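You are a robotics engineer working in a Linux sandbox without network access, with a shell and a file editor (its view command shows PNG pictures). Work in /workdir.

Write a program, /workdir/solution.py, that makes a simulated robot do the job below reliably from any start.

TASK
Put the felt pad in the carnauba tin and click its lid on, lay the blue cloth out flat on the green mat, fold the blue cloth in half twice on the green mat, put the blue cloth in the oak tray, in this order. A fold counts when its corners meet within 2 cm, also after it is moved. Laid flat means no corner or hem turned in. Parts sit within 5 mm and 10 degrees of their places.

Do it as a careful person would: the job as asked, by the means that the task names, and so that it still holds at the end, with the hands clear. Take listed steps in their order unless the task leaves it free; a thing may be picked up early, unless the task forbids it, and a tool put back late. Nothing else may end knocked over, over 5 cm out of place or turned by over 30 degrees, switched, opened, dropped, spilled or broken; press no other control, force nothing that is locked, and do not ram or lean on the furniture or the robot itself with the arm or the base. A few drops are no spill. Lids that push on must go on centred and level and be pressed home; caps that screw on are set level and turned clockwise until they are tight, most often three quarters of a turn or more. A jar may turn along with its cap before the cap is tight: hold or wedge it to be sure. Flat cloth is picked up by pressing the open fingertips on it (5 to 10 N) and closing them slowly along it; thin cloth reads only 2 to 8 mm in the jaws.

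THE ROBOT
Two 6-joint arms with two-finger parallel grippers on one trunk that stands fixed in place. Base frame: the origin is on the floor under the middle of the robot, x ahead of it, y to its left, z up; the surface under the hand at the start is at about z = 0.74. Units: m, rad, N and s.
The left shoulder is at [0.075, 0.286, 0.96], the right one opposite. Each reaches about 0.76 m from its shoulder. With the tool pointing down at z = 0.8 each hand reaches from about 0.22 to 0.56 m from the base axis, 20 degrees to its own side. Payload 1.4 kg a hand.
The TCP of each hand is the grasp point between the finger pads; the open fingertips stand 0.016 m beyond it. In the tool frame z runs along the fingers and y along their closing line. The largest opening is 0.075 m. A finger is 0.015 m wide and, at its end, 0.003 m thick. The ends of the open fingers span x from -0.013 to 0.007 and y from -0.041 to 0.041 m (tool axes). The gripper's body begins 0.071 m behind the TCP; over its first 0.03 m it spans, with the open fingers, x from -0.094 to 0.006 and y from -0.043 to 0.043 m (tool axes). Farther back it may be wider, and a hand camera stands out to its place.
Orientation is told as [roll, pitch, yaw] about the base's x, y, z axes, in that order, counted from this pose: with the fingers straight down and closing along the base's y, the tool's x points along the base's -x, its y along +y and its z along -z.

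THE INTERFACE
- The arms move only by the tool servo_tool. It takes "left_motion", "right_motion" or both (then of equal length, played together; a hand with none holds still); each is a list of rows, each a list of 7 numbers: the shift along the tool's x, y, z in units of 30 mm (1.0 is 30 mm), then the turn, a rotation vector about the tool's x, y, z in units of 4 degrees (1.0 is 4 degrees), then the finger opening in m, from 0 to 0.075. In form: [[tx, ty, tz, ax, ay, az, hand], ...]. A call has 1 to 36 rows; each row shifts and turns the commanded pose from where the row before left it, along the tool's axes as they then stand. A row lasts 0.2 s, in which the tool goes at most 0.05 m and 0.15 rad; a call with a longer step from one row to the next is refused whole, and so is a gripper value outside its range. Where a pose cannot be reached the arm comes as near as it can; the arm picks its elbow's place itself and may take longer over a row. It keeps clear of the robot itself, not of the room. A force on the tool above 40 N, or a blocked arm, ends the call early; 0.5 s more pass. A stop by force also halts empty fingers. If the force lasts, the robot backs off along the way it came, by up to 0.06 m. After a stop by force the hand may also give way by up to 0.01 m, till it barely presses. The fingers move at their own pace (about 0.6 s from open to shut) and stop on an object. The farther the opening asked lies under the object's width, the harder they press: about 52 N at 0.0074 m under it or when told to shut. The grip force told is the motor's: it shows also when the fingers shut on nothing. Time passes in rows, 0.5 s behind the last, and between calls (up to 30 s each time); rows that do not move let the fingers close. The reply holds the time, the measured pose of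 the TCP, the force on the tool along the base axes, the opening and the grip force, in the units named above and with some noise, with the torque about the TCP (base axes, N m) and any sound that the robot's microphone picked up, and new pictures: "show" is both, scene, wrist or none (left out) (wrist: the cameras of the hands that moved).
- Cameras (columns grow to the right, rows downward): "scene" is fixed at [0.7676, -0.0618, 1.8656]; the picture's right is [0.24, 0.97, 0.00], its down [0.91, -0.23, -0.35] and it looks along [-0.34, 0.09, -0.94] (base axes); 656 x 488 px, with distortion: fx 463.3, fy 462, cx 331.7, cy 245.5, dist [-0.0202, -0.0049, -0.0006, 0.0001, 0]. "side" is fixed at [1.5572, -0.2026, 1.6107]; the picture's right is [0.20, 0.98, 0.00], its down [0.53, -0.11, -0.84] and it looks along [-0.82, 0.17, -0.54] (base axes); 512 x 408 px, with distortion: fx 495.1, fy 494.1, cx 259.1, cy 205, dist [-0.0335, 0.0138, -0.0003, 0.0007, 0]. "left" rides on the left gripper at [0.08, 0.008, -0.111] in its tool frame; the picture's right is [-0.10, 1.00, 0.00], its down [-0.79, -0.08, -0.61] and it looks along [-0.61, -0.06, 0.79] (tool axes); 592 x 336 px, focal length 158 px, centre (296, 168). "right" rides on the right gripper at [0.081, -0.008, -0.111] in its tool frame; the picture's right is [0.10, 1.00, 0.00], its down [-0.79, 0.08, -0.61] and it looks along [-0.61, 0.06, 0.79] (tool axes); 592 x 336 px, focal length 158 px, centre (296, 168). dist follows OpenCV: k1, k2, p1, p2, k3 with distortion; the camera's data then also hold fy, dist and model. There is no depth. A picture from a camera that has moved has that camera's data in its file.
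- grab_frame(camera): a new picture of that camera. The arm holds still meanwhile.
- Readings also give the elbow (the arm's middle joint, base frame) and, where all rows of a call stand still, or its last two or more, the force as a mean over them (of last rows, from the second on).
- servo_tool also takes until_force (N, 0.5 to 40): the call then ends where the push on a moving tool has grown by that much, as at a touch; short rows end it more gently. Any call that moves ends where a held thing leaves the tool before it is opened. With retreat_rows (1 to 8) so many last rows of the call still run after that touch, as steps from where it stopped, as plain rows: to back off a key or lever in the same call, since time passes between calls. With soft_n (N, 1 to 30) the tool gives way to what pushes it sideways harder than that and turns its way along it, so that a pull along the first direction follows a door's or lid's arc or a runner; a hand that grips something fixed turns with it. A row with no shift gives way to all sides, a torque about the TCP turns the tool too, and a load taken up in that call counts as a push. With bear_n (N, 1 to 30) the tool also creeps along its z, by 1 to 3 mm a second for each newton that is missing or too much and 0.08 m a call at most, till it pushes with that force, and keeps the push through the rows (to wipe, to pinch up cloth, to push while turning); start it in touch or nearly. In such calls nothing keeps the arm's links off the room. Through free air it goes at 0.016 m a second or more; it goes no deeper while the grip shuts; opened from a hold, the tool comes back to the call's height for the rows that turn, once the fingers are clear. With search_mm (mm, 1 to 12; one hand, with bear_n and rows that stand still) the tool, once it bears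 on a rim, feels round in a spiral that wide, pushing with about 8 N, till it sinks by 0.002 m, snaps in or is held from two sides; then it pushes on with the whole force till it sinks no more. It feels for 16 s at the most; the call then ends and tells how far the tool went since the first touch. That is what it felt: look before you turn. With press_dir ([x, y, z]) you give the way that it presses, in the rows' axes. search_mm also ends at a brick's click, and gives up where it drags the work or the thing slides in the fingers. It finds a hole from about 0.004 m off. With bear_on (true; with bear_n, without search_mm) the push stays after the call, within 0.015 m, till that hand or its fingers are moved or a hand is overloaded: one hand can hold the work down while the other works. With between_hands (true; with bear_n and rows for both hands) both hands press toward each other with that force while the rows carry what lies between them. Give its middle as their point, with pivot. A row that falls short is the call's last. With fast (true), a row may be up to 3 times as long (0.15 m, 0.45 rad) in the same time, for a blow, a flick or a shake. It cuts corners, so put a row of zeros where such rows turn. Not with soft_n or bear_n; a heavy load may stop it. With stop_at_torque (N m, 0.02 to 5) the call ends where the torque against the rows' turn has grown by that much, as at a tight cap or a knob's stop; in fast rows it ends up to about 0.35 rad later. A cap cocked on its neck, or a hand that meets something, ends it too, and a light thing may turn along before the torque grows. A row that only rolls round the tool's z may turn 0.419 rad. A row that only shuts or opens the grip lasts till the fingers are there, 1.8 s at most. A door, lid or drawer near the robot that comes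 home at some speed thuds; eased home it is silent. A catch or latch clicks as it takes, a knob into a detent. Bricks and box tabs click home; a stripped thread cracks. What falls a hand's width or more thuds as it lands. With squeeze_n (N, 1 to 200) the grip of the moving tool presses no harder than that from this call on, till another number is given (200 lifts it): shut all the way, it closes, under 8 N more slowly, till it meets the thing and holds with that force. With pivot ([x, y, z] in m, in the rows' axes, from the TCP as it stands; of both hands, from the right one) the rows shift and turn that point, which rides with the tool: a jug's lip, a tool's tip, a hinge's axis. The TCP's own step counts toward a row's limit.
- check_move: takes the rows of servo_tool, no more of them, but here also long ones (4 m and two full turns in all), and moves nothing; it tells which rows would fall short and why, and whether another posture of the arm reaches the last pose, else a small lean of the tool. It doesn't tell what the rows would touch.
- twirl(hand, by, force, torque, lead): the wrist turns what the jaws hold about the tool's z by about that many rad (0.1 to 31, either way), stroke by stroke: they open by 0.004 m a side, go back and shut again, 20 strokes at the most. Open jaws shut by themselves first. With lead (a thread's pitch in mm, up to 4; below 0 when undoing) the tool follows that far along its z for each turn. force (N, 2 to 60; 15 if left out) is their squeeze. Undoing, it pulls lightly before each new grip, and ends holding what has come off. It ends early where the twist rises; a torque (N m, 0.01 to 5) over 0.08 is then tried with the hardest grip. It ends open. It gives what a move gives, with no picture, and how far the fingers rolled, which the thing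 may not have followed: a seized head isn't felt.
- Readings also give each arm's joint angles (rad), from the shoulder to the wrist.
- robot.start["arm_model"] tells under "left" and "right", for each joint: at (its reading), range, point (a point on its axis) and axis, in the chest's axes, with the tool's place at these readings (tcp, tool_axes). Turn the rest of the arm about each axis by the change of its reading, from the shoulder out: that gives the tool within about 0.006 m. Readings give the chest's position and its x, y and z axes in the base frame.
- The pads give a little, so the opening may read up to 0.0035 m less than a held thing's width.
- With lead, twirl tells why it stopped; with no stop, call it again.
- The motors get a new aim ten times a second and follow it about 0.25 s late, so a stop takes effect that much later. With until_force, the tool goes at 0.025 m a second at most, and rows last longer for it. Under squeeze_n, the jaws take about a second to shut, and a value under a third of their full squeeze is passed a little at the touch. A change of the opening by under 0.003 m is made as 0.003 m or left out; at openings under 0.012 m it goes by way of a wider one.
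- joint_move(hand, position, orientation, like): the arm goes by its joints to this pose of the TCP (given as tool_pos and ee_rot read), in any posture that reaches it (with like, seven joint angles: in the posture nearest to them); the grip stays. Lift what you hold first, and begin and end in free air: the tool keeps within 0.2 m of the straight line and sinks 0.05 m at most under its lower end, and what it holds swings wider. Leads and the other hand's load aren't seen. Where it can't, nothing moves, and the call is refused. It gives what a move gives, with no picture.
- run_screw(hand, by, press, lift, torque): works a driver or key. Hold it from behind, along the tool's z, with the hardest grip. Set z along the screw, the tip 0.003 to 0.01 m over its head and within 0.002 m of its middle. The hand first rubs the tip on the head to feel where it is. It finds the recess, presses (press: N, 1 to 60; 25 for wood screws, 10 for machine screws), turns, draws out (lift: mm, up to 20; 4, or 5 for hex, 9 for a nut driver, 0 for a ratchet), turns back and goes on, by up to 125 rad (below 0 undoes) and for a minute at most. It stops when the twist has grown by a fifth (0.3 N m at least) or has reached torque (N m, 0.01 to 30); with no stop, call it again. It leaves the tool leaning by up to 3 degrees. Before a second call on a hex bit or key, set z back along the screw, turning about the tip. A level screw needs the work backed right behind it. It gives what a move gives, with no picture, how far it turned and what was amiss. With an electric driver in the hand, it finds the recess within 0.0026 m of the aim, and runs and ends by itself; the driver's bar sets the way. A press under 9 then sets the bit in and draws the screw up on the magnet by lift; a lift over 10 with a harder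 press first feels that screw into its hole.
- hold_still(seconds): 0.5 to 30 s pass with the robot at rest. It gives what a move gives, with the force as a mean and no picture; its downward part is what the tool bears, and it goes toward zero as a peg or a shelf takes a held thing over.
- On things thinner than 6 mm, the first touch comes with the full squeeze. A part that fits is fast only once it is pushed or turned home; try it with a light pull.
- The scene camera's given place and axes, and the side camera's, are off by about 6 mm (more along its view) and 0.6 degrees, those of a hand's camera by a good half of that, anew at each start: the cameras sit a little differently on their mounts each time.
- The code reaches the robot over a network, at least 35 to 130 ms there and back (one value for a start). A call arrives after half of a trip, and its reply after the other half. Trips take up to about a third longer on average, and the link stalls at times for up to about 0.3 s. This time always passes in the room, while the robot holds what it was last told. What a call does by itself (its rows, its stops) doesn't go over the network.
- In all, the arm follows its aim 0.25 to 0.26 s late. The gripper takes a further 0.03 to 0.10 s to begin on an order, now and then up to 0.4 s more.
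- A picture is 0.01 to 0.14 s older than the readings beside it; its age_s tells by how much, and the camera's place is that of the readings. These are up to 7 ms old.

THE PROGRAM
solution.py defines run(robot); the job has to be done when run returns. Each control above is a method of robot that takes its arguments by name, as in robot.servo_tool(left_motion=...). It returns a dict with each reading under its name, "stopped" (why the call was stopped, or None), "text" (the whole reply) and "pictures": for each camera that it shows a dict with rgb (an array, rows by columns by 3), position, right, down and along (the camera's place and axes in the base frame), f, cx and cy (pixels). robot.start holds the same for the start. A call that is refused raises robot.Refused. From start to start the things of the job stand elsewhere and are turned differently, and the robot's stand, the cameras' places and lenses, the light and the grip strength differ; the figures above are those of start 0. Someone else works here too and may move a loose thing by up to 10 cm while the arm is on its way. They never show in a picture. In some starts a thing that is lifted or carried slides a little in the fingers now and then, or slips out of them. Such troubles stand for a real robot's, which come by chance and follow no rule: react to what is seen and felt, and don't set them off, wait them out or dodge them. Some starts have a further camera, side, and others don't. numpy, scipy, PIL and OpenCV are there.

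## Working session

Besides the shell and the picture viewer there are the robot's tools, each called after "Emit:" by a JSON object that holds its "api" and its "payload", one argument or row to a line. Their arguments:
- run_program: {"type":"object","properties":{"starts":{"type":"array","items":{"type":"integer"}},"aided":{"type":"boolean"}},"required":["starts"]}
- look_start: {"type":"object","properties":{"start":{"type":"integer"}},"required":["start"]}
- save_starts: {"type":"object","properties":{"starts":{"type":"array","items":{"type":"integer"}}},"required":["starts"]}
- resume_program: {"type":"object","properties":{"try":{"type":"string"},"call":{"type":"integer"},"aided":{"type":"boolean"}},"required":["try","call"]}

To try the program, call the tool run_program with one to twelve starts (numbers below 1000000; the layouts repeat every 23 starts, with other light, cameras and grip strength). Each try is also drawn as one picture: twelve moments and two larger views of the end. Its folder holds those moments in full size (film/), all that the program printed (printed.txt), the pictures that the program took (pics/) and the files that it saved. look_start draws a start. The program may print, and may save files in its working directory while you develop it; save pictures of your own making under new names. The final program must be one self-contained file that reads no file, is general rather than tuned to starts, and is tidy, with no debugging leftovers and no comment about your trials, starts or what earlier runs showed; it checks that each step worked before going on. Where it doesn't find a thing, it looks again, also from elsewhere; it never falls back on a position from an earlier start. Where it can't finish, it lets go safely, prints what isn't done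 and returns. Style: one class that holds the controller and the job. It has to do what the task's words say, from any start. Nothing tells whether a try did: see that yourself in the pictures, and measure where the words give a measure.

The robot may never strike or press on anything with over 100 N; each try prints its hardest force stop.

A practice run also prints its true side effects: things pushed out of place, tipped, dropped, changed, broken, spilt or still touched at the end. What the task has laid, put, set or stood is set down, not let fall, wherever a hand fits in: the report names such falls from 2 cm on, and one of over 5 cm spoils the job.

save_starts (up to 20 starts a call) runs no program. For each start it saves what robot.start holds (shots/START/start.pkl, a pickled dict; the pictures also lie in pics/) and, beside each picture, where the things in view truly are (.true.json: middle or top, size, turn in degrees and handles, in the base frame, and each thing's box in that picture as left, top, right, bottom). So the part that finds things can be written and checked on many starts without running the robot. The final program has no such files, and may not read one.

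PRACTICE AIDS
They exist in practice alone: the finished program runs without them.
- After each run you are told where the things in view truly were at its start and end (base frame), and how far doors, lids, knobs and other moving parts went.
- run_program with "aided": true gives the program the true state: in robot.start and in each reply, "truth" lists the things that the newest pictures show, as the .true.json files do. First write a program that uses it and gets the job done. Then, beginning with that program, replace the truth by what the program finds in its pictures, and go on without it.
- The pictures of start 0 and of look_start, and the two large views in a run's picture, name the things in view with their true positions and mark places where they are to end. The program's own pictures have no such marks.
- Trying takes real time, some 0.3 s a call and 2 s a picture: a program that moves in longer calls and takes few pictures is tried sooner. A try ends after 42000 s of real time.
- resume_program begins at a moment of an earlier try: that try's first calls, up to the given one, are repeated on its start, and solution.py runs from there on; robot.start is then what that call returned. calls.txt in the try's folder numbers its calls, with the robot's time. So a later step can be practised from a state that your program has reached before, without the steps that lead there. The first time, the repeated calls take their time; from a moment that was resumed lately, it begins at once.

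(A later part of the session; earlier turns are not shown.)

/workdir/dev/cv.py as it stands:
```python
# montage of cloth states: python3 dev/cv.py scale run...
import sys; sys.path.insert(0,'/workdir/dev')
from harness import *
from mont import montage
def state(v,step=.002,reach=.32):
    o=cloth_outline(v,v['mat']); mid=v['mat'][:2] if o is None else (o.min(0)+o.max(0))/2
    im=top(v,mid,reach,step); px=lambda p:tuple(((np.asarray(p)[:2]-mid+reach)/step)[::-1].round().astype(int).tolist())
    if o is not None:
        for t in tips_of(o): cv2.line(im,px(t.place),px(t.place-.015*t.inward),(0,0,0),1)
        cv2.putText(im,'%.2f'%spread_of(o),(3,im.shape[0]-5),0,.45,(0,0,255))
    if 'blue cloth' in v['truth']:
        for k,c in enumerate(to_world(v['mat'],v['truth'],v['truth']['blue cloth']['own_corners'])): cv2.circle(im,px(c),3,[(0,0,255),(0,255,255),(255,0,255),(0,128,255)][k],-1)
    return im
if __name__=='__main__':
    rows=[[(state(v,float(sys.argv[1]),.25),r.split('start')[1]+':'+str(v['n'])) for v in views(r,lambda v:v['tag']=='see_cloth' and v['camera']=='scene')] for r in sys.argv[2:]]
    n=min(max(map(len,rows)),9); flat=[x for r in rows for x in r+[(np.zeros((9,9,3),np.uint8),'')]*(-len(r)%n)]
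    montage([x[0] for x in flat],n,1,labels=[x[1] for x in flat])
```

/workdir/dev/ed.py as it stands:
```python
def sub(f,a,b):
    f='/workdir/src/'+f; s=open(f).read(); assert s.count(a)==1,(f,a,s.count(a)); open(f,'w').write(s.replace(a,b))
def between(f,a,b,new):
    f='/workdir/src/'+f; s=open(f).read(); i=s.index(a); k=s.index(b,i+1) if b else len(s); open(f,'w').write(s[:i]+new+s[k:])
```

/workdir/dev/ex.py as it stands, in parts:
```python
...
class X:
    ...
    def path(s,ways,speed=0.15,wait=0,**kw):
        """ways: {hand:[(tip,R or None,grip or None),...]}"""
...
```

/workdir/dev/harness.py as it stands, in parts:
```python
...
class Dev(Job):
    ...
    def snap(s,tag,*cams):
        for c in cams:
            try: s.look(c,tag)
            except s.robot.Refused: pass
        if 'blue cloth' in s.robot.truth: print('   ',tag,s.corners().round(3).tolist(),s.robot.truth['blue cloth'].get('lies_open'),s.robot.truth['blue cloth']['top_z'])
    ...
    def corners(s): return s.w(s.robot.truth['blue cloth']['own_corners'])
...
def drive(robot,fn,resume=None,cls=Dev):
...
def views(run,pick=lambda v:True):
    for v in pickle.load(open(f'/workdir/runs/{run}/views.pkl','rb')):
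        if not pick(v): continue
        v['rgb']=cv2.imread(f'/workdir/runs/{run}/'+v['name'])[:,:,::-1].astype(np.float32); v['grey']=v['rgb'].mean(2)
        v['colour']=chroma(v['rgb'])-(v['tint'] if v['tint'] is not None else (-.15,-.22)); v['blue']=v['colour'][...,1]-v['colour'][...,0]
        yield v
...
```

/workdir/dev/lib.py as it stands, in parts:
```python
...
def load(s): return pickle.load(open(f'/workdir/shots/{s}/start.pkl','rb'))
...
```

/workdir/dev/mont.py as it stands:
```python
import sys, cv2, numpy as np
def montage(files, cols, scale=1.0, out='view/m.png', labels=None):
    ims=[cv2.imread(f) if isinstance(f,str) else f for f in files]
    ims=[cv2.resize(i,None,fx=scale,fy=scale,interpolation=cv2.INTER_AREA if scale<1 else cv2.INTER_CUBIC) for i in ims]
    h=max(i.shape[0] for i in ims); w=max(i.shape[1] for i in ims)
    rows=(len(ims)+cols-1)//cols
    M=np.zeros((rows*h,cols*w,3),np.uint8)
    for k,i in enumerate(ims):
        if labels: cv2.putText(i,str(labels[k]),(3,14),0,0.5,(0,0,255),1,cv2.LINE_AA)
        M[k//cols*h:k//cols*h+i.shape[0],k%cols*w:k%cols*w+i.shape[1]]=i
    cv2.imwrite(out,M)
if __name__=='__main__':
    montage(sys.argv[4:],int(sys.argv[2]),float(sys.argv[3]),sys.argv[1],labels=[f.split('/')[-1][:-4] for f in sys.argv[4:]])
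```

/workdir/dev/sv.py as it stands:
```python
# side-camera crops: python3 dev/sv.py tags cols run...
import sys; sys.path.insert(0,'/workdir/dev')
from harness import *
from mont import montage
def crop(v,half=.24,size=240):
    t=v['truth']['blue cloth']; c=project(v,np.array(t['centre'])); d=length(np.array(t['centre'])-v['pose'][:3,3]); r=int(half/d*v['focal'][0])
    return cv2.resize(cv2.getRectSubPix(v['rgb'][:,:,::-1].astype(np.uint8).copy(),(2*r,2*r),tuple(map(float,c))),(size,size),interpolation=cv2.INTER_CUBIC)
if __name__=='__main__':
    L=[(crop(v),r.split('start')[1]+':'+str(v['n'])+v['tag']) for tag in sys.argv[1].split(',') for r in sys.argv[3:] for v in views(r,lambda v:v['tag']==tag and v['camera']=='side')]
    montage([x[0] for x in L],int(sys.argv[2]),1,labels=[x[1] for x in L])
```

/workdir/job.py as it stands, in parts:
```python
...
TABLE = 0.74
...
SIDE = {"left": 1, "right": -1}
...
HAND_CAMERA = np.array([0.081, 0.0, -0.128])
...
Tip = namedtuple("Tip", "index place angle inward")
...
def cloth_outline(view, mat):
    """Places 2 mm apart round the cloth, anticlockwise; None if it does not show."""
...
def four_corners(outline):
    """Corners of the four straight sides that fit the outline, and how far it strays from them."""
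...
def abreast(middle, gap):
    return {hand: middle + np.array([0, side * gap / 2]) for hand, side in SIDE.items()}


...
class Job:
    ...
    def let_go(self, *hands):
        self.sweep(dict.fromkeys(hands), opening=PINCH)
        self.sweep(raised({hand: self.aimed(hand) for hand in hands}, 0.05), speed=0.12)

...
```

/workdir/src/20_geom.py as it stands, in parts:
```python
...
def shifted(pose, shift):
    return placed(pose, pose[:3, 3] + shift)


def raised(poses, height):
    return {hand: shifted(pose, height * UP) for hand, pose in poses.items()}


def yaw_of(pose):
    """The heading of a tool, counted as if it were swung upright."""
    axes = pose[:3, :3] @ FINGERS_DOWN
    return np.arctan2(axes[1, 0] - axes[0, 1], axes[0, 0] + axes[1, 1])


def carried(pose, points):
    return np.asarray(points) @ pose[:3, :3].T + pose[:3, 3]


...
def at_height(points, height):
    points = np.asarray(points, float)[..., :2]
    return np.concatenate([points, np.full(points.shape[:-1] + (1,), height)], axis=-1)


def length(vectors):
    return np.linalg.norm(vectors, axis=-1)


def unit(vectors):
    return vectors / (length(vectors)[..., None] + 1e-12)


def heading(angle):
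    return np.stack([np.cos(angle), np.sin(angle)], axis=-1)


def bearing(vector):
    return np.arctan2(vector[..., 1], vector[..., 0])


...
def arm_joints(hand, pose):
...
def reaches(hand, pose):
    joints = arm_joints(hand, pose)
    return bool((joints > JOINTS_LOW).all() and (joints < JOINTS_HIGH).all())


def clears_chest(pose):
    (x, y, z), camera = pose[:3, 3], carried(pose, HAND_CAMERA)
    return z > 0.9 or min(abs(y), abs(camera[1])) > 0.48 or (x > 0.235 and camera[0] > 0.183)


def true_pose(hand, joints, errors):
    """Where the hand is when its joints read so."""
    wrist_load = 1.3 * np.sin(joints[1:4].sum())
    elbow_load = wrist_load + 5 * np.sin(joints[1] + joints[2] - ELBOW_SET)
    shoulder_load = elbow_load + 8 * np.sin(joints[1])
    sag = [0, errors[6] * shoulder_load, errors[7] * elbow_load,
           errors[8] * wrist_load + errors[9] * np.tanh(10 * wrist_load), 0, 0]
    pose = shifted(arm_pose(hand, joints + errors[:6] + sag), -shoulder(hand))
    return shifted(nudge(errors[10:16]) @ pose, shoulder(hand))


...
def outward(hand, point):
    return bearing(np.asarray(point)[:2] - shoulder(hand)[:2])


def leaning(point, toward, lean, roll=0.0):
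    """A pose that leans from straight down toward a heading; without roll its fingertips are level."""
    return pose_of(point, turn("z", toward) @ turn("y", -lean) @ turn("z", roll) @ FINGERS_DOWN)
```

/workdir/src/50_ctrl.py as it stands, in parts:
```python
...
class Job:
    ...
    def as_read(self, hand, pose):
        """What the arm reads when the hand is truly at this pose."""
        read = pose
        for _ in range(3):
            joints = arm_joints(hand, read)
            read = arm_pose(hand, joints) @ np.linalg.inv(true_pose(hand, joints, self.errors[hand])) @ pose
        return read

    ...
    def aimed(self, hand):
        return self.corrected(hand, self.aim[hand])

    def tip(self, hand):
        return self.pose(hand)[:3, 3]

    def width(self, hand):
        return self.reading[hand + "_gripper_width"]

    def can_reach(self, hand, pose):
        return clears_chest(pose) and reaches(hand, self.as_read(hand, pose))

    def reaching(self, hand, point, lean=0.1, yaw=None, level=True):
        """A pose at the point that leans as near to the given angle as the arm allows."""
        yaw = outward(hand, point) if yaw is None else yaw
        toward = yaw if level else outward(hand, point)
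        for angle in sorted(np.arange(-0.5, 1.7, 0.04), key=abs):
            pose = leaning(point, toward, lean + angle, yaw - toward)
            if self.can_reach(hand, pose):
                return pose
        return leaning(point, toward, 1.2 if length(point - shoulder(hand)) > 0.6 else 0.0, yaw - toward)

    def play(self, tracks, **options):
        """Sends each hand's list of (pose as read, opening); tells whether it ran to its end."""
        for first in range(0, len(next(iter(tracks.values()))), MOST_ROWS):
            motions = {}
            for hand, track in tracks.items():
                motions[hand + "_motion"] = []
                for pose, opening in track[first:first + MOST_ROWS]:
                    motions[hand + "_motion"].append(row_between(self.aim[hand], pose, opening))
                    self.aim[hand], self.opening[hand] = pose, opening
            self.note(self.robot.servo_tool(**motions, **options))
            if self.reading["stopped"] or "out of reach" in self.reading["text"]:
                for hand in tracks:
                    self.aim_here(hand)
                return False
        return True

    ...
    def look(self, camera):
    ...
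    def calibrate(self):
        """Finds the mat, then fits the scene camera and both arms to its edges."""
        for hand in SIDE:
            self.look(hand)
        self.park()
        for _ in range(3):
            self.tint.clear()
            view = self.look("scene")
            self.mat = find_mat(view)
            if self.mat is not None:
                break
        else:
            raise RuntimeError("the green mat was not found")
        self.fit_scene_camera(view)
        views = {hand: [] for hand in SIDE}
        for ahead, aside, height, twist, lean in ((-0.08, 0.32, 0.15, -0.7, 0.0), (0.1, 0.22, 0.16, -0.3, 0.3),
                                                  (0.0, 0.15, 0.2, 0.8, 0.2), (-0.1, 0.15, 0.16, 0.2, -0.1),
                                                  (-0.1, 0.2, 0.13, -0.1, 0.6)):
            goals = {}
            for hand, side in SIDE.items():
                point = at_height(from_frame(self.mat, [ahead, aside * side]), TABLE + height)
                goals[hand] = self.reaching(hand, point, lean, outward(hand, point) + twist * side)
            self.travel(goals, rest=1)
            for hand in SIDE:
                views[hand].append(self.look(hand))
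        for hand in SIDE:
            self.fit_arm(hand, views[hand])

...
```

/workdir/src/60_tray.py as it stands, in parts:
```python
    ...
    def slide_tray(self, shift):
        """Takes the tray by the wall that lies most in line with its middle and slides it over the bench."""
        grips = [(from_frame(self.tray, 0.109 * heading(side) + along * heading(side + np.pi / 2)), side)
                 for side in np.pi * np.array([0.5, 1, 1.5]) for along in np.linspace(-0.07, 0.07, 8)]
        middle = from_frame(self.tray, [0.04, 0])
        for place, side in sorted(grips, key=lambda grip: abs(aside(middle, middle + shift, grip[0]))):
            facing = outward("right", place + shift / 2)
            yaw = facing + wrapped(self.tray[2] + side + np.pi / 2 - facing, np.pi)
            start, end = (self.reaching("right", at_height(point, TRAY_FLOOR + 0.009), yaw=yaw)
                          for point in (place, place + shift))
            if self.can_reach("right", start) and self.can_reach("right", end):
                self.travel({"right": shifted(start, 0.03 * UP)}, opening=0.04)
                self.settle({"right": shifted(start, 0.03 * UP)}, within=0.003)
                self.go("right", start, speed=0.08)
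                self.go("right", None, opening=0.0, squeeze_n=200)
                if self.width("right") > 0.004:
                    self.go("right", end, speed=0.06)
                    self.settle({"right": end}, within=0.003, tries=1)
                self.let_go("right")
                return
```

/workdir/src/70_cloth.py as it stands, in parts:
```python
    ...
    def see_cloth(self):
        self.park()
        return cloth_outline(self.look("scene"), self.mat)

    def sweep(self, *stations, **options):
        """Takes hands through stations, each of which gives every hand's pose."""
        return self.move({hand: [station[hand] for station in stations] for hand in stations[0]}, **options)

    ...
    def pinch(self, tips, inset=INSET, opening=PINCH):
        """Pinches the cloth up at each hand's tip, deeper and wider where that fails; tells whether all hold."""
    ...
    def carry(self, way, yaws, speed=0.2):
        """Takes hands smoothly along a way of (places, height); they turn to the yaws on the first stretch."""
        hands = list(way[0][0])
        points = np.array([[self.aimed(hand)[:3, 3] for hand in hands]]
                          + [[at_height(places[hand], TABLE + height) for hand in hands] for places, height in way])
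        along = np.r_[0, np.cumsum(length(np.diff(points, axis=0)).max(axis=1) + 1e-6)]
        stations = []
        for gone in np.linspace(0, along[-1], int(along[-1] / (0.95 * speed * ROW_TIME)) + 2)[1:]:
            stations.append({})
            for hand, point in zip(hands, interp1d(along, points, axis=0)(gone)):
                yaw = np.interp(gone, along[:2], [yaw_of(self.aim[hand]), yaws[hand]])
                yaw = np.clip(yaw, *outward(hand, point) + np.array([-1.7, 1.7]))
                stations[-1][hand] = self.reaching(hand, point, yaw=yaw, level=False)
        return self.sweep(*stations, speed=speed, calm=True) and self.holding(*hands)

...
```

View /workdir/view/m.png

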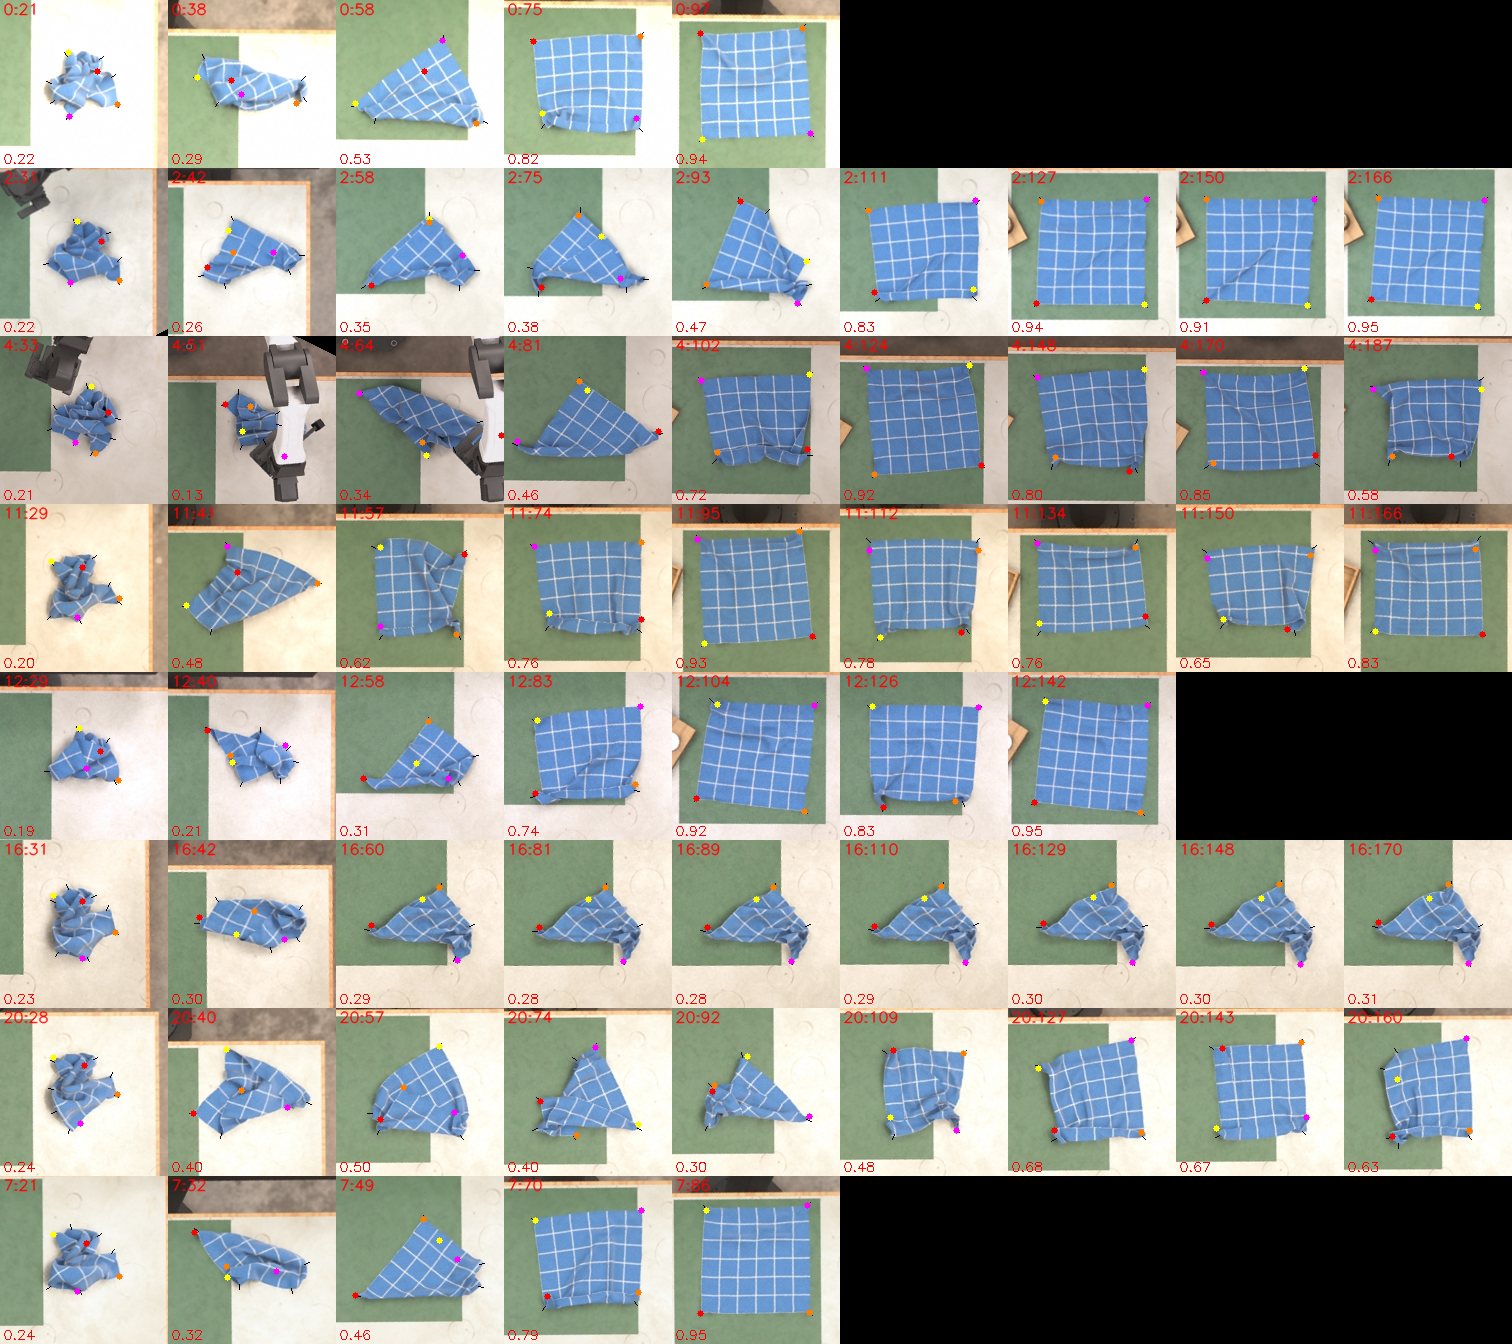

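```bash
cd /workdir && sed -n '/^#6[1-9]/,/^#86/p' runs/017_start16/log.txt | cut -c1-190 | head -24; echo; sed -n '/^#8[5-9]/,/^#104/p' runs/017_start12/log.txt | cut -c1-150 | head -22;  python3 - <<'E'
import sys; sys.path.insert(0,'dev')
from harness import *
import lib
print([np.round(lib.load(s)['pictures']['scene']['position'],2).tolist() for s in range(40)])
E
```

```text
#62 t106+6.0 pinch l[0.753 0.117 0.768] F[0 0 1] w37.8 g0 r[ 0.704 -0.133  0.785] F[-7 -2  8] w38.1 g0 
#63 t106+1.0 settle l[0.754 0.115 0.766] F[-7  3  7] w37.8 g0 
#64 t108+1.0 settle l[0.755 0.115 0.766] F[-4  1  7] w37.8 g0 
#65 t109+1.6 sweep l[0.756 0.117 0.762] F[-2  0 14] w37.8 g0 r[ 0.71  -0.135  0.782] F[-2  1 16] w38.1 g0 
#66 t110+1.4 sweep l[0.756 0.117 0.762] F[ 0  1 13] w0.0 g58 r[ 0.71  -0.135  0.781] F[-3  1 18] w0.0 g45 
#67 t112+1.4 sweep l[0.755 0.117 0.767] F[ 1 -1  1] w0.0 g58 r[ 0.708 -0.133  0.786] F[2 0 6] w0.0 g44 
#68 t114+2.2 pinch l[0.75  0.117 0.762] F[-6  1  0] w48.0 g0 r[ 0.707 -0.132  0.786] F[-4 -2  7] w48.3 g0 
#69 t115+1.0 settle l[0.749 0.118 0.758] F[0 0 2] w48.0 g0 
#70 t116+1.0 settle l[0.749 0.118 0.758] F[0 0 4] w48.0 g0 
#71 t118+1.4 sweep l[0.749 0.12  0.753] F[-1  1  9] w48.0 g0 r[ 0.712 -0.134  0.78 ] F[-7 -1 19] w48.3 g0 
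#72 t119+1.4 sweep l[0.749 0.119 0.754] F[ 1 -1 10] w0.3 g58 r[ 0.712 -0.134  0.78 ] F[-2 -2 18] w0.0 g42 
#73 t120+1.4 sweep l[0.747 0.118 0.757] F[ 6 -1 -2] w0.3 g58 r[ 0.708 -0.132  0.787] F[0 0 6] w0.0 g42 
#74 t122+2.0 pinch l[0.742 0.121 0.755] F[ 2 -1  1] w62.4 g0 r[ 0.714 -0.131  0.792] F[-2 -2  7] w61.8 g0 
#75 t124+1.4 sweep l[0.742 0.122 0.747] F[-2  1  8] w62.4 g0 r[ 0.721 -0.133  0.789] F[-2 -2 18] w61.8 g0 
#76 t130+6.5 sweep l[0.743 0.122 0.747] F[ 1 -1  8] w3.8 g23 r[ 0.721 -0.133  0.788] F[-4 -2 18] w0.0 g45 
#77 t132+1.4 sweep l[0.741 0.122 0.755] F[1 0 0] w3.8 g23 r[ 0.717 -0.13   0.794] F[ 2 -2  7] w0.0 g45 
#78 t133+1.3 sweep l[0.741 0.122 0.756] F[ 2 -2  0] w38.1 g0 r[ 0.717 -0.13   0.794] F[-2 -3  9] w38.1 g0 
#79 t134+1.2 sweep l[0.741 0.121 0.803] F[ 3  0 -1] w38.1 g0 r[ 0.699 -0.124  0.798] F[ 2  0 -1] w38.1 g0 
#80 t139+5.2 park l[0.181 0.551 0.98 ] F[0 1 1] w74.9 g0 r[ 0.183 -0.549  0.98 ] F[ 1 -2  1] w74.9 g0 
    state [[0.681, -0.141, 0.741], [0.599, 0.007, 0.741], [0.784, 0.111, 0.743], [0.562, 0.057, 0.747]] 0.32 0.782
STATE state spread 0.28 stray 0.028
PAIR 0.16570122758008693 [array([0.565, 0.059]), array([ 0.694, -0.146])]
#83 t145+6.1 pinch l[0.585 0.056 0.789] F[ 1 -1 -1] w38.1 g0 r[ 0.707 -0.133  0.806] F[-3  0  1] w38.1 g0 stopped in row 24 (right hand): the force on the tool passed its limit at 6 stops so
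#84 t146+0.8 aim_here l[0.585 0.055 0.79 ] F[ 3 -2  0] w38.1 g0  stops so far: 1, the hardest at 60 N

#85 t164+5.8 pinch l[0.358 0.147 0.759] F[-1  0  0] w37.9 g0 r[ 0.393 -0.128  0.761] F[0 0 1] w37.9 g0 
#86 t165+1.1 settle l[0.356 0.148 0.755] F[ 0 -1  0] w37.9 g0 r[ 0.393 -0.13   0.754] F[ 1 -1  0] w37.9 g0 
#87 t166+1.4 sweep l[0.356 0.148 0.744] F[0 0 8] w37.9 g0 r[ 0.393 -0.13   0.742] F[-2  0  6] w37.9 g0 
#88 t173+6.3 sweep l[0.357 0.146 0.744] F[ 0 -1 10] w2.2 g52 r[ 0.393 -0.127  0.742] F[0 0 5] w0.0 g2 
#89 t174+1.4 sweep l[0.357 0.147 0.758] F[ 2 -1  0] w2.2 g52 r[ 0.391 -0.128  0.758] F[1 1 0] w0.0 g0 
#90 t176+2.0 pinch r[ 0.395 -0.124  0.76 ] F[-1 -1  1] w47.9 g0 
#91 t177+1.1 settle r[ 0.395 -0.125  0.755] F[0 0 0] w47.9 g0 
#92 t179+1.4 sweep r[ 0.395 -0.124  0.742] F[-1 -1  6] w47.9 g0 
#93 t180+1.8 sweep r[ 0.395 -0.123  0.742] F[0 1 4] w1.9 g57 
#94 t182+1.5 sweep r[ 0.393 -0.123  0.757] F[ 1  0 -1] w1.9 g57 
#95 t187+4.8 sweep l[0.65  0.06  1.089] F[-2  0 -2] w2.2 g52 r[ 0.648 -0.199  1.091] F[0 0 0] w1.9 g57 
#96 t188+1.1 sweep l[0.65  0.068 1.081] F[ 2 -2  0] w2.2 g52 r[ 0.65  -0.207  1.085] F[ 0  1 -1] w1.9 g58 
    curtain [[0.689, -0.234, 0.827], [0.646, -0.206, 1.047], [0.627, 0.071, 1.061], [0.669, 0.077, 0.822]] 0.11 1.103
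#98 t193+5.2 sweep l[0.299 0.065 0.746] F[1 0 3] w2.2 g52 r[ 0.295 -0.205  0.744] F[ 3  0 -1] w1.9 g56 
    laid [[0.554, -0.268, 0.742], [0.284, -0.211, 0.741], [0.276, 0.072, 0.748], [0.593, 0.056, 0.741]] 0.88 0.757
#101 t194+1.3 sweep l[0.298 0.065 0.746] F[1 0 3] w38.1 g0 r[ 0.294 -0.206  0.744] F[1 0 0] w37.9 g0 
#102 t196+1.3 sweep l[0.292 0.069 0.791] F[ 0 -1 -1] w38.2 g0 r[ 0.29  -0.207  0.792] F[ 1  0 -1] w37.9 g0 
#103 t200+4.2 park l[0.18  0.549 0.981] F[-1 -1  0] w74.5 g0 r[ 0.181 -0.55   0.981] F[0 0 0] w74.8 g0 
    state [[0.556, -0.267, 0.742], [0.271, -0.206, 0.741], [0.275, 0.085, 0.747], [0.593, 0.055, 0.741]] 0.92 0.753
STATE state spread 0.92 stray 0.004
PAIR 0.02352403796542893 [array([0.588, 0.055]), array([ 0.554, -0.263])]
#106 t206+6.0 pinch l[0.574 0.04  0.759] F[-2  2  1] w37.6 g0 r[ 0.543 -0.248  0.764] F[ 0  0 -1] w37.9 g0 
[[0.77, -0.06, 1.87], [0.46, 0.02, 1.94], [0.65, 0.09, 2.25], [0.44, -0.09, 1.95], [0.2, 0.12, 2.2], [0.6, 0.08, 1.91], [0.7, -0.08, 1.84], [0.74, -0.28, 1.85], [0.65, 0.02, 1.91], [0.72, 0.04, 1.86], [0.5, 0.02, 1.9], [0.53, 0.01, 1.88], [0.56, 0.07, 1.87], [0.77, -0.23, 2.18], [0.6, 0.05, 1.94], [0.55, 0.18, 1.9], [0.47, -0.3, 1.86], [0.59, -0.4, 1.81], [0.29, -0.09, 2.26], [0.46, -0.03, 1.9], [0.55, -0.31, 1.86], [0.18, 0.1, 1.86], [0.41, -0.01, 1.9], [0.56, -0.23, 1.9], [0.49, -0.17, 1.94], [0.66, -0.24, 1.9], [0.38, -0.06, 1.95], [0.66, -0.05, 1.87], [0.46, -0.32, 1.92], [0.5, -0.1, 1.88], [0.48, 0.03, 1.92], [0.73, 0.22, 1.86], [0.55, -0.25, 1.9], [0.38, 0.03, 1.89], [0.56, -0.25, 2.2], [0.9, 0.02, 2.13], [0.55, -0.07, 1.89], [0.87, -0.01, 1.87], [0.74, -0.32, 1.85], [0.49, 0.07, 1.89]]
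```

```bash
cd /workdir && python3 - <<'E'
import sys; sys.path.insert(0,'dev')
from harness import *
S=pickle.load(open('runs/017_start16/states.pkl','rb'))
for n in(65,71,75):
  for h in SIDE:
    P=true_pose(h,arm_joints(h,S[n]['read'][h]),S[n]['errors'][h]); print(n,h,P[2,3].round(3),carried(P,HAND_CAMERA)[2].round(3),np.arccos(-P[2,2]).round(2))
for r in(20,12,0,11):
    S=pickle.load(open(f'runs/017_start{r}/states.pkl','rb'))
    for v in pickle.load(open(f'runs/017_start{r}/views.pkl','rb')):
        if v['tag']=='laid' and v['camera']=='left':
            out=[]
            for n in range(v['n']-12,v['n']):
                if n not in S: continue
                s=S[n]; 
                if s['aim']['left'][2,3]>1.05 and 'pictures' in s['reading'] and not s['reading']['pictures']:
                    g=lambda k:(s[k]['left']-s[k]['right'])[1,3]*1000
                    out.append('%d/%d F%.0f'%(g('read'),g('aim')-g('read'),s['reading']['right_wrist_force'][1]-s['reading']['left_wrist_force'][1]))
            print(r,v['n'],out)
E
python3 dev/sv.py curtain 8 017_start{12,20,4} 
```

```text
65 left 0.762 0.75 1.08
65 right 0.782 0.753 1.2
71 left 0.753 0.75 1.03
71 right 0.78 0.753 1.19
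75 left 0.747 0.749 0.99
75 right 0.789 0.754 1.24
20 53 ['244/-1 F-4', '234/36 F1', '257/14 F5']
20 70 ['166/108 F1', '258/45 F4', '273/30 F8']
20 88 ['151/114 F3', '260/34 F1', '281/41 F4', '295/28 F8']
20 105 ['174/62 F0', '209/56 F4', '216/49 F11']
20 123 ['208/-9 F1', '197/30 F1', '225/31 F2', '252/34 F3', '262/23 F6']
20 139 ['247/7 F2', '252/31 F2', '267/16 F5']
20 156 ['228/-2 F2', '226/28 F2', '240/14 F4']
20 173 ['211/15 F2', '223/33 F2', '230/25 F7']
12 54 ['224/14 F4', '233/34 F1', '257/39 F2', '281/15 F4']
12 79 ['176/50 F0', '225/31 F1', '253/32 F2', '273/42 F5', '283/32 F9']
12 100 ['272/-9 F-1', '258/35 F-0', '274/19 F3']
12 122 ['269/20 F4', '262/57 F6', '268/51 F14']
12 138 ['291/-17 F2', '270/33 F1', '288/15 F2']
0 54 ['258/-7 F-1', '251/30 F0', '280/31 F3', '308/33 F4', '328/42 F6', '342/29 F8']
0 71 ['217/56 F-0', '268/35 F1', '280/23 F5']
0 93 ['263/3 F1', '259/36 F-2', '275/21 F2']
11 53 ['225/22 F0', '232/43 F3', '238/37 F10']
11 70 ['231/-5 F2', '224/30 F1', '254/29 F2', '268/15 F5']
11 91 ['268/0 F0', '267/30 F-1', '274/23 F4']
11 108 ['282/0 F1', '254/55 F5', '267/43 F12']
11 130 ['273/-1 F2', '271/30 F-0', '282/18 F5']
11 146 ['270/5 F4', '235/69 F8', '242/62 F16']
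11 162 ['276/-2 F2', '269/34 F-2', '284/18 F4']
11 179 ['280/2 F2', '256/55 F6', '262/49 F12']
```

View /workdir/view/m.png

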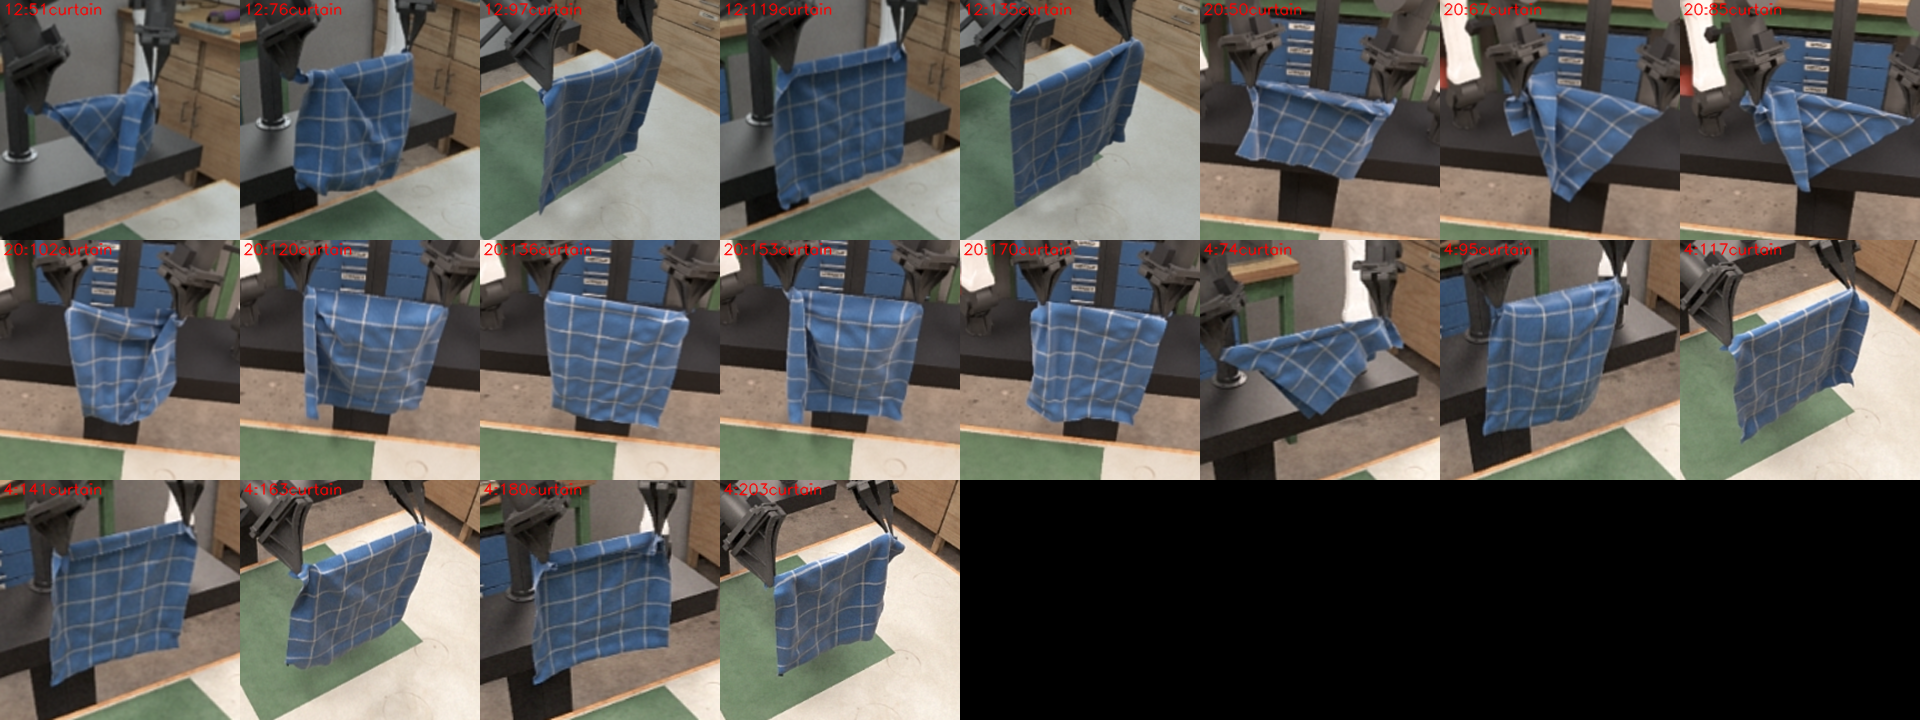

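```bash
cd /workdir && python3 - <<'E'
import sys; sys.path.insert(0,'dev')
from ed import *
between('20_geom.py','def clears_chest','def true_pose','''def has_room(pose):
    """Whether a hand and its camera keep clear of the bench and of the robot's chest."""
    (x, y, z), camera = pose[:3, 3], carried(pose, HAND_CAMERA)
    off_chest = z > 0.9 or min(abs(y), abs(camera[1])) > 0.48 or (x > 0.235 and camera[0] > 0.183)
    return off_chest and camera[2] > TABLE + 0.03


''')
between('50_ctrl.py','    def can_reach','    def play','''    def can_reach(self, hand, pose):
        return has_room(pose) and reaches(hand, self.as_read(hand, pose))

    def reaching(self, hand, point, lean=0.1, yaw=None, level=True):
        """A pose at the point that leans as near to the given angle as the arm allows; None if there is none."""
        yaw = outward(hand, point) if yaw is None else yaw
        toward = yaw if level else outward(hand, point)
        for angle in sorted(0.04 * np.arange(-12, 43), key=abs):
            pose = leaning(point, toward, lean + angle, yaw - toward)
            if self.can_reach(hand, pose):
                return pose
        return None

    def nearest_to(self, hand, point, yaw):
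        """The pose in reach that comes nearest to a point and a yaw."""
        inward = unit(at_height([0.4, 0.3 * SIDE[hand]], point[2]) - point)
        for place in point + np.outer(np.arange(0, 0.3, 0.01), inward):
            allowed = outward(hand, place) + np.array([-1.7, 1.7])
            pose = self.reaching(hand, place, yaw=np.clip(yaw, *allowed), level=False)
            if pose is not None:
                return pose
        raise RuntimeError("a place lies out of reach")

''')
sub('70_cloth.py','''                yaw = np.clip(yaw, *outward(hand, point) + np.array([-1.7, 1.7]))
                stations[-1][hand] = self.reaching(hand, point, yaw=yaw, level=False)
''','''                stations[-1][hand] = self.nearest_to(hand, point, yaw)
''')
sub('70_cloth.py','if self.can_reach(hand, pose):','if pose is not None:')
sub('60_tray.py','self.can_reach("right", start) and self.can_reach("right", end)','start is not None and end is not None')
sub('50_ctrl.py','goals[hand] = self.reaching(hand, point, lean, outward(hand, point) + twist * side)','goals[hand] = self.reaching(hand, point, lean, outward(hand, point) + twist * side, level=False)')
E
./build.sh; cat > dev/fold1.py <<'E'
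from harness import *
def ordered(j):
    c=j.corners(); return np.argsort((bearing(c[:,:2]-c[:,:2].mean(0))))
def fold1(j,rel=0.,turnto=None,inset=.02,opening=.038,off=(.014,.022),zend=.008,brush=0,arc=.105,side=0):
    j.look('scene','pre'); k=ordered(j); c=j.corners()[k][:,:2]
    ex=unit(c[1]+c[2]-c[0]-c[3]); ey=heading(bearing(ex)+np.pi/2); src={'left':c[3],'right':c[0]}; dst={'left':c[2],'right':c[1]}
    tips={}
    for h,s in SIDE.items():
        inw=heading(bearing(ex)+s*(-.785+rel)); p=src[h]+inset*unit(ex-s*ey)+side*unit(ex+s*ey); tips[h]=Tip(0,p-inset*inw,1.57,inw)
    ok=j.pinch(tips,inset,opening); print('PINCH',ok,[j.width(h) for h in SIDE])
    picks={h:j.tip(h)[:2] for h in SIDE}; drops={h:dst[h]-off[0]*ex-s*off[1]*ey for h,s in SIDE.items()}
    yaws={h:yaw_of(j.aim[h]) if turnto is None else s*turnto for h,s in SIDE.items()}
    way=[({h:drops[h]+(1-part)*ex*((picks[h]-drops[h])@ex) for h in SIDE},z) for part,z in((.25,arc*.85),(.55,arc),(.85,arc*.6),(1.,.02),(1,zend))]
    j.carry(way,yaws,.12); j.snap('folded','left','right','side')
    j.sweep(dict.fromkeys(SIDE),opening=opening)
    if brush: j.sweep({h:shifted(j.aimed(h),at_height(brush*unit(ex+s*ey),0)) for h,s in SIDE.items()},speed=.06)
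    j.sweep(raised({h:j.aimed(h) for h in SIDE},.05)); j.snap('free','left','right'); j.see_cloth(); c2=j.corners()[k]
    return f'top-bottom L{((c2[3]-c2[2])*1000).round()} R{((c2[0]-c2[1])*1000).round()} bottom moved {((c2[[2,1],:2]-c[[2,1]])*1000).round().tolist()}'
E
cat > solution.py <<'E'
import sys; sys.path.insert(0,'/workdir/dev')
from fold1 import *
V=[dict(),dict(turnto=-1.9),dict(rel=-.785,side=.008),dict(rel=1.57,inset=.022)]
def exp(j):
    n=int(re.search(r'runs/(\d+)',os.getcwd()).group(1))-18; return str(V[n])+fold1(j,**V[n])
def run(robot): drive(robot,exp,resume=('017_start7',86))
E
```

```text
(no output)
```

Emit:
{"api": "resume_program", "payload": {
  "try": "017_start7",
  "call": 86,
  "aided": true
}}

```text
start 7: the program ran to its end; ended at 197 s after 16 calls; force stops 0; side effects: none; picture: runs/018_start7/film.png
truly, at the start (base frame, m): felt pad middle [0.443, -0.473, 0.757], turned 91.0 degrees; carnauba tin lid middle [0.576, -0.406, 0.765], turned 1.0 degrees; blue cloth middle [0.496, 0.241, 0.758], its own corners [[0.444, 0.27, 0.741], [0.416, 0.173, 0.75], [0.589, 0.243, 0.743], [0.544, 0.37, 0.741]], 26% lying open; green mat top [0.47, -0.08, 0.74], turned -90.0 degrees; oak tray top [0.421, -0.454, 0.748], turned 91.0 degrees; oak tray middle [0.463, -0.453, 0.756], turned 91.0 degrees; carnauba wax tin middle [0.578, -0.501, 0.769], turned 91.0 degrees
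truly, at the end (base frame, m): felt pad middle [0.443, -0.473, 0.757], turned 91.0 degrees; carnauba tin lid middle [0.576, -0.406, 0.765], turned 1.0 degrees; blue cloth middle [0.522, -0.061, 0.744], its own corners [[0.58, -0.225, 0.741], [0.579, -0.213, 0.758], [0.557, 0.087, 0.754], [0.586, 0.099, 0.741]], 45% lying open; green mat top [0.47, -0.08, 0.74], turned -90.0 degrees; oak tray top [0.421, -0.454, 0.748], turned 91.0 degrees; oak tray middle [0.463, -0.453, 0.756], turned 91.0 degrees
{}top-bottom L[-29. -12.  13.] R[-1. 12. 17.] bottom moved [[-6.0, -6.0], [-11.0, -4.0]] real 59 cpu 1
```

Emit:
{"api": "resume_program", "payload": {
  "try": "017_start7",
  "call": 86,
  "aided": true
}}

```text
start 7: the program ran to its end; ended at 199 s after 16 calls; force stops 0; side effects: none; picture: runs/019_start7/film.png
truly, at the start (base frame, m): felt pad middle [0.443, -0.473, 0.757], turned 91.0 degrees; carnauba tin lid middle [0.576, -0.406, 0.765], turned 1.0 degrees; blue cloth middle [0.496, 0.241, 0.758], its own corners [[0.444, 0.27, 0.741], [0.416, 0.173, 0.75], [0.589, 0.243, 0.743], [0.544, 0.37, 0.741]], 26% lying open; green mat top [0.47, -0.08, 0.74], turned -90.0 degrees; oak tray top [0.421, -0.454, 0.748], turned 91.0 degrees; oak tray middle [0.463, -0.453, 0.756], turned 91.0 degrees; carnauba wax tin middle [0.578, -0.501, 0.769], turned 91.0 degrees
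truly, at the end (base frame, m): felt pad middle [0.443, -0.473, 0.757], turned 91.0 degrees; carnauba tin lid middle [0.576, -0.406, 0.765], turned 1.0 degrees; blue cloth middle [0.524, -0.067, 0.745], its own corners [[0.585, -0.23, 0.741], [0.595, -0.219, 0.753], [0.548, 0.083, 0.753], [0.583, 0.099, 0.741]], 45% lying open; green mat top [0.47, -0.08, 0.74], turned -90.0 degrees; oak tray top [0.421, -0.454, 0.748], turned 91.0 degrees; oak tray middle [0.463, -0.453, 0.756], turned 91.0 degrees
{'turnto': -1.9}top-bottom L[-35. -16.  12.] R[10. 11. 12.] bottom moved [[-9.0, -6.0], [-6.0, -9.0]] real 57 cpu 1
```

Emit:
{"api": "resume_program", "payload": {
  "try": "017_start7",
  "call": 86,
  "aided": true
}}

```text
start 7: the program ran to its end; ended at 199 s after 16 calls; force stops 0; side effects: none; picture: runs/020_start7/film.png
truly, at the start (base frame, m): felt pad middle [0.443, -0.473, 0.757], turned 91.0 degrees; carnauba tin lid middle [0.576, -0.406, 0.765], turned 1.0 degrees; blue cloth middle [0.496, 0.241, 0.758], its own corners [[0.444, 0.27, 0.741], [0.416, 0.173, 0.75], [0.589, 0.243, 0.743], [0.544, 0.37, 0.741]], 26% lying open; green mat top [0.47, -0.08, 0.74], turned -90.0 degrees; oak tray top [0.421, -0.454, 0.748], turned 91.0 degrees; oak tray middle [0.463, -0.453, 0.756], turned 91.0 degrees; carnauba wax tin middle [0.578, -0.501, 0.769], turned 91.0 degrees
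truly, at the end (base frame, m): felt pad middle [0.443, -0.473, 0.757], turned 91.0 degrees; carnauba tin lid middle [0.576, -0.406, 0.765], turned 1.0 degrees; blue cloth middle [0.516, -0.061, 0.744], its own corners [[0.566, -0.229, 0.741], [0.575, -0.204, 0.744], [0.573, 0.095, 0.745], [0.576, 0.097, 0.741]], 47% lying open; green mat top [0.47, -0.08, 0.74], turned -90.0 degrees; oak tray top [0.421, -0.454, 0.748], turned 91.0 degrees; oak tray middle [0.463, -0.453, 0.756], turned 91.0 degrees
{'rel': -0.785, 'side': 0.008}top-bottom L[-3. -2.  4.] R[ 9. 25.  3.] bottom moved [[-16.0, -8.0], [-25.0, -8.0]] real 63 cpu 1
```

Emit:
{"api": "resume_program", "payload": {
  "try": "017_start7",
  "call": 86,
  "aided": true
}}

```text
start 7: the program ran to its end; ended at 207 s after 22 calls; force stops 0; side effects: none; picture: runs/021_start7/film.png
truly, at the start (base frame, m): felt pad middle [0.443, -0.473, 0.757], turned 91.0 degrees; carnauba tin lid middle [0.576, -0.406, 0.765], turned 1.0 degrees; blue cloth middle [0.496, 0.241, 0.758], its own corners [[0.444, 0.27, 0.741], [0.416, 0.173, 0.75], [0.589, 0.243, 0.743], [0.544, 0.37, 0.741]], 26% lying open; green mat top [0.47, -0.08, 0.74], turned -90.0 degrees; oak tray top [0.421, -0.454, 0.748], turned 91.0 degrees; oak tray middle [0.463, -0.453, 0.756], turned 91.0 degrees; carnauba wax tin middle [0.578, -0.501, 0.769], turned 91.0 degrees
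truly, at the end (base frame, m): felt pad middle [0.443, -0.473, 0.757], turned 91.0 degrees; carnauba tin lid middle [0.576, -0.406, 0.765], turned 1.0 degrees; blue cloth middle [0.526, -0.066, 0.744], its own corners [[0.608, -0.213, 0.743], [0.579, -0.198, 0.745], [0.572, 0.079, 0.743], [0.552, 0.109, 0.741]], 43% lying open; green mat top [0.47, -0.08, 0.74], turned -90.0 degrees; oak tray top [0.421, -0.454, 0.748], turned 91.0 degrees; oak tray middle [0.463, -0.453, 0.756], turned 91.0 degrees
{'rel': 1.57, 'inset': 0.022}top-bottom L[ 20. -30.   2.] R[-29.  15.   2.] bottom moved [[-40.0, 4.0], [17.0, 8.0]] real 85 cpu 1
```

```bash
cd /workdir && cat > dev/fv.py <<'E'
# fold views: python3 dev/fv.py runs...
import sys; sys.path.insert(0,'/workdir/dev')
from harness import *
from mont import montage
from cv import state
from sv import crop
L=[];lab=[];n=0
for r in sys.argv[1:]:
    row=[]
    for v in views(r,lambda v:v['tag']!='pre' and v['camera']!='right'):
        im=state(v,.0016,.192) if v['camera']=='scene' else crop(v,.2) if v['camera']=='side' else cv2.resize(v['rgb'][40:240,196:396,::-1].astype(np.uint8),(240,240))
        row.append(im); lab.append(r[:3]+v['tag'])
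    L+=row; n=len(row)
montage(L,n,1,labels=lab)
E
python3 dev/fv.py 0{18,19,20,21}_start7; grep -h PINCH runs/0{18,19,20,21}_start7/log.txt; grep -c " pinch " runs/0{18,19,20,21}_start7/log.txt
```

```text
PINCH True [0.0023, 0.002]
PINCH True [0.0023, 0.002]
PINCH True [0.0027, 0.0023]
PINCH True [0.002, 0.0023]
runs/018_start7/log.txt:1
runs/019_start7/log.txt:1
runs/020_start7/log.txt:1
runs/021_start7/log.txt:2
```

View /workdir/view/m.png

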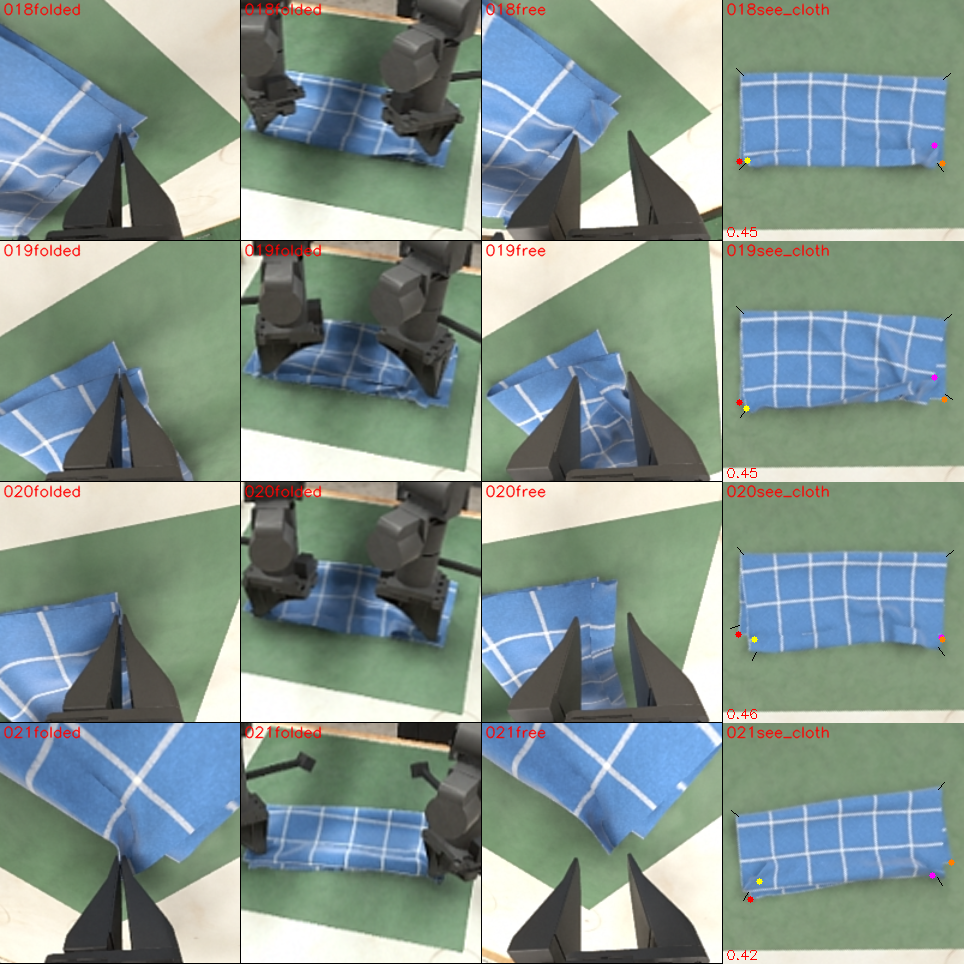

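```bash
cd /workdir && cat >> dev/fold1.py <<'E'
def rep(j,tag):
    o=j.see_cloth(); c,st=four_corners(o); t=j.corners(); D=length(t[:,None]-t)[np.triu_indices(4,1)]
    s=f'{tag}: sides {(length(c-np.roll(c,1,0))*1000).round()} stray {st*1000:.0f} d {np.sort(D*1000).round()} '; print('REP',s); return c,s
def mid1(j,c,inset=.015,trail=1):
    l,r=(c[2]+c[3])/2,(c[0]+c[1])/2; u=unit(l-r); mid=(l+r)/2
    ok=j.pinch({'left':Tip(0,l,3.14,-u),'right':Tip(0,r,3.14,u)},inset,.045); print('PINCH',ok,[j.width(h) for h in SIDE])
    gap=length(l-r)-2*inset-.004; Y={'left':-1.57,'right':1.57}; t=np.array([trail,0]); end=mid-.13*t
    j.carry([(abreast(mid,gap),.2),(abreast(end+.22*t,gap),.2)],Y,.15); j.snap('hang','side','left')
    j.carry([(abreast(end+.2*t,gap),.15),(abreast(end+.08*t,gap),.03),(abreast(end,gap),.005)],Y,.12); j.snap('laid','left')
    j.let_go(*SIDE)
def mid2(j,c,h='right'):
    mid=c.mean(0); ex=unit(c[1]+c[2]-c[0]-c[3]); t=heading(bearing(ex)+np.pi/2)
    ok=j.pinch({h:Tip(0,mid,3.14,ex)},0,.05); print('PINCH',ok,j.width(h)); Y={h:yaw_of(j.aim[h])}; end=mid-.1*t
    j.carry([({h:mid},.2),({h:end+.22*t},.2)],Y,.15); j.snap('hang2','side')
    j.carry([({h:end+.2*t},.15),({h:end+.08*t},.03),({h:end},.005)],Y,.12); j.let_go(h)
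E
cat > solution.py <<'E'
import sys; sys.path.insert(0,'/workdir/dev')
from fold1 import *
def exp(j):
    c,_=four_corners(cloth_outline(j.look('scene','pre'),j.mat))
    mid1(j,c); c,a=rep(j,'f1'); mid2(j,c); c,b=rep(j,'f2'); return a+b
def run(robot): drive(robot,exp,resume=('017_start7',86))
E
```

```text
(no output)
```

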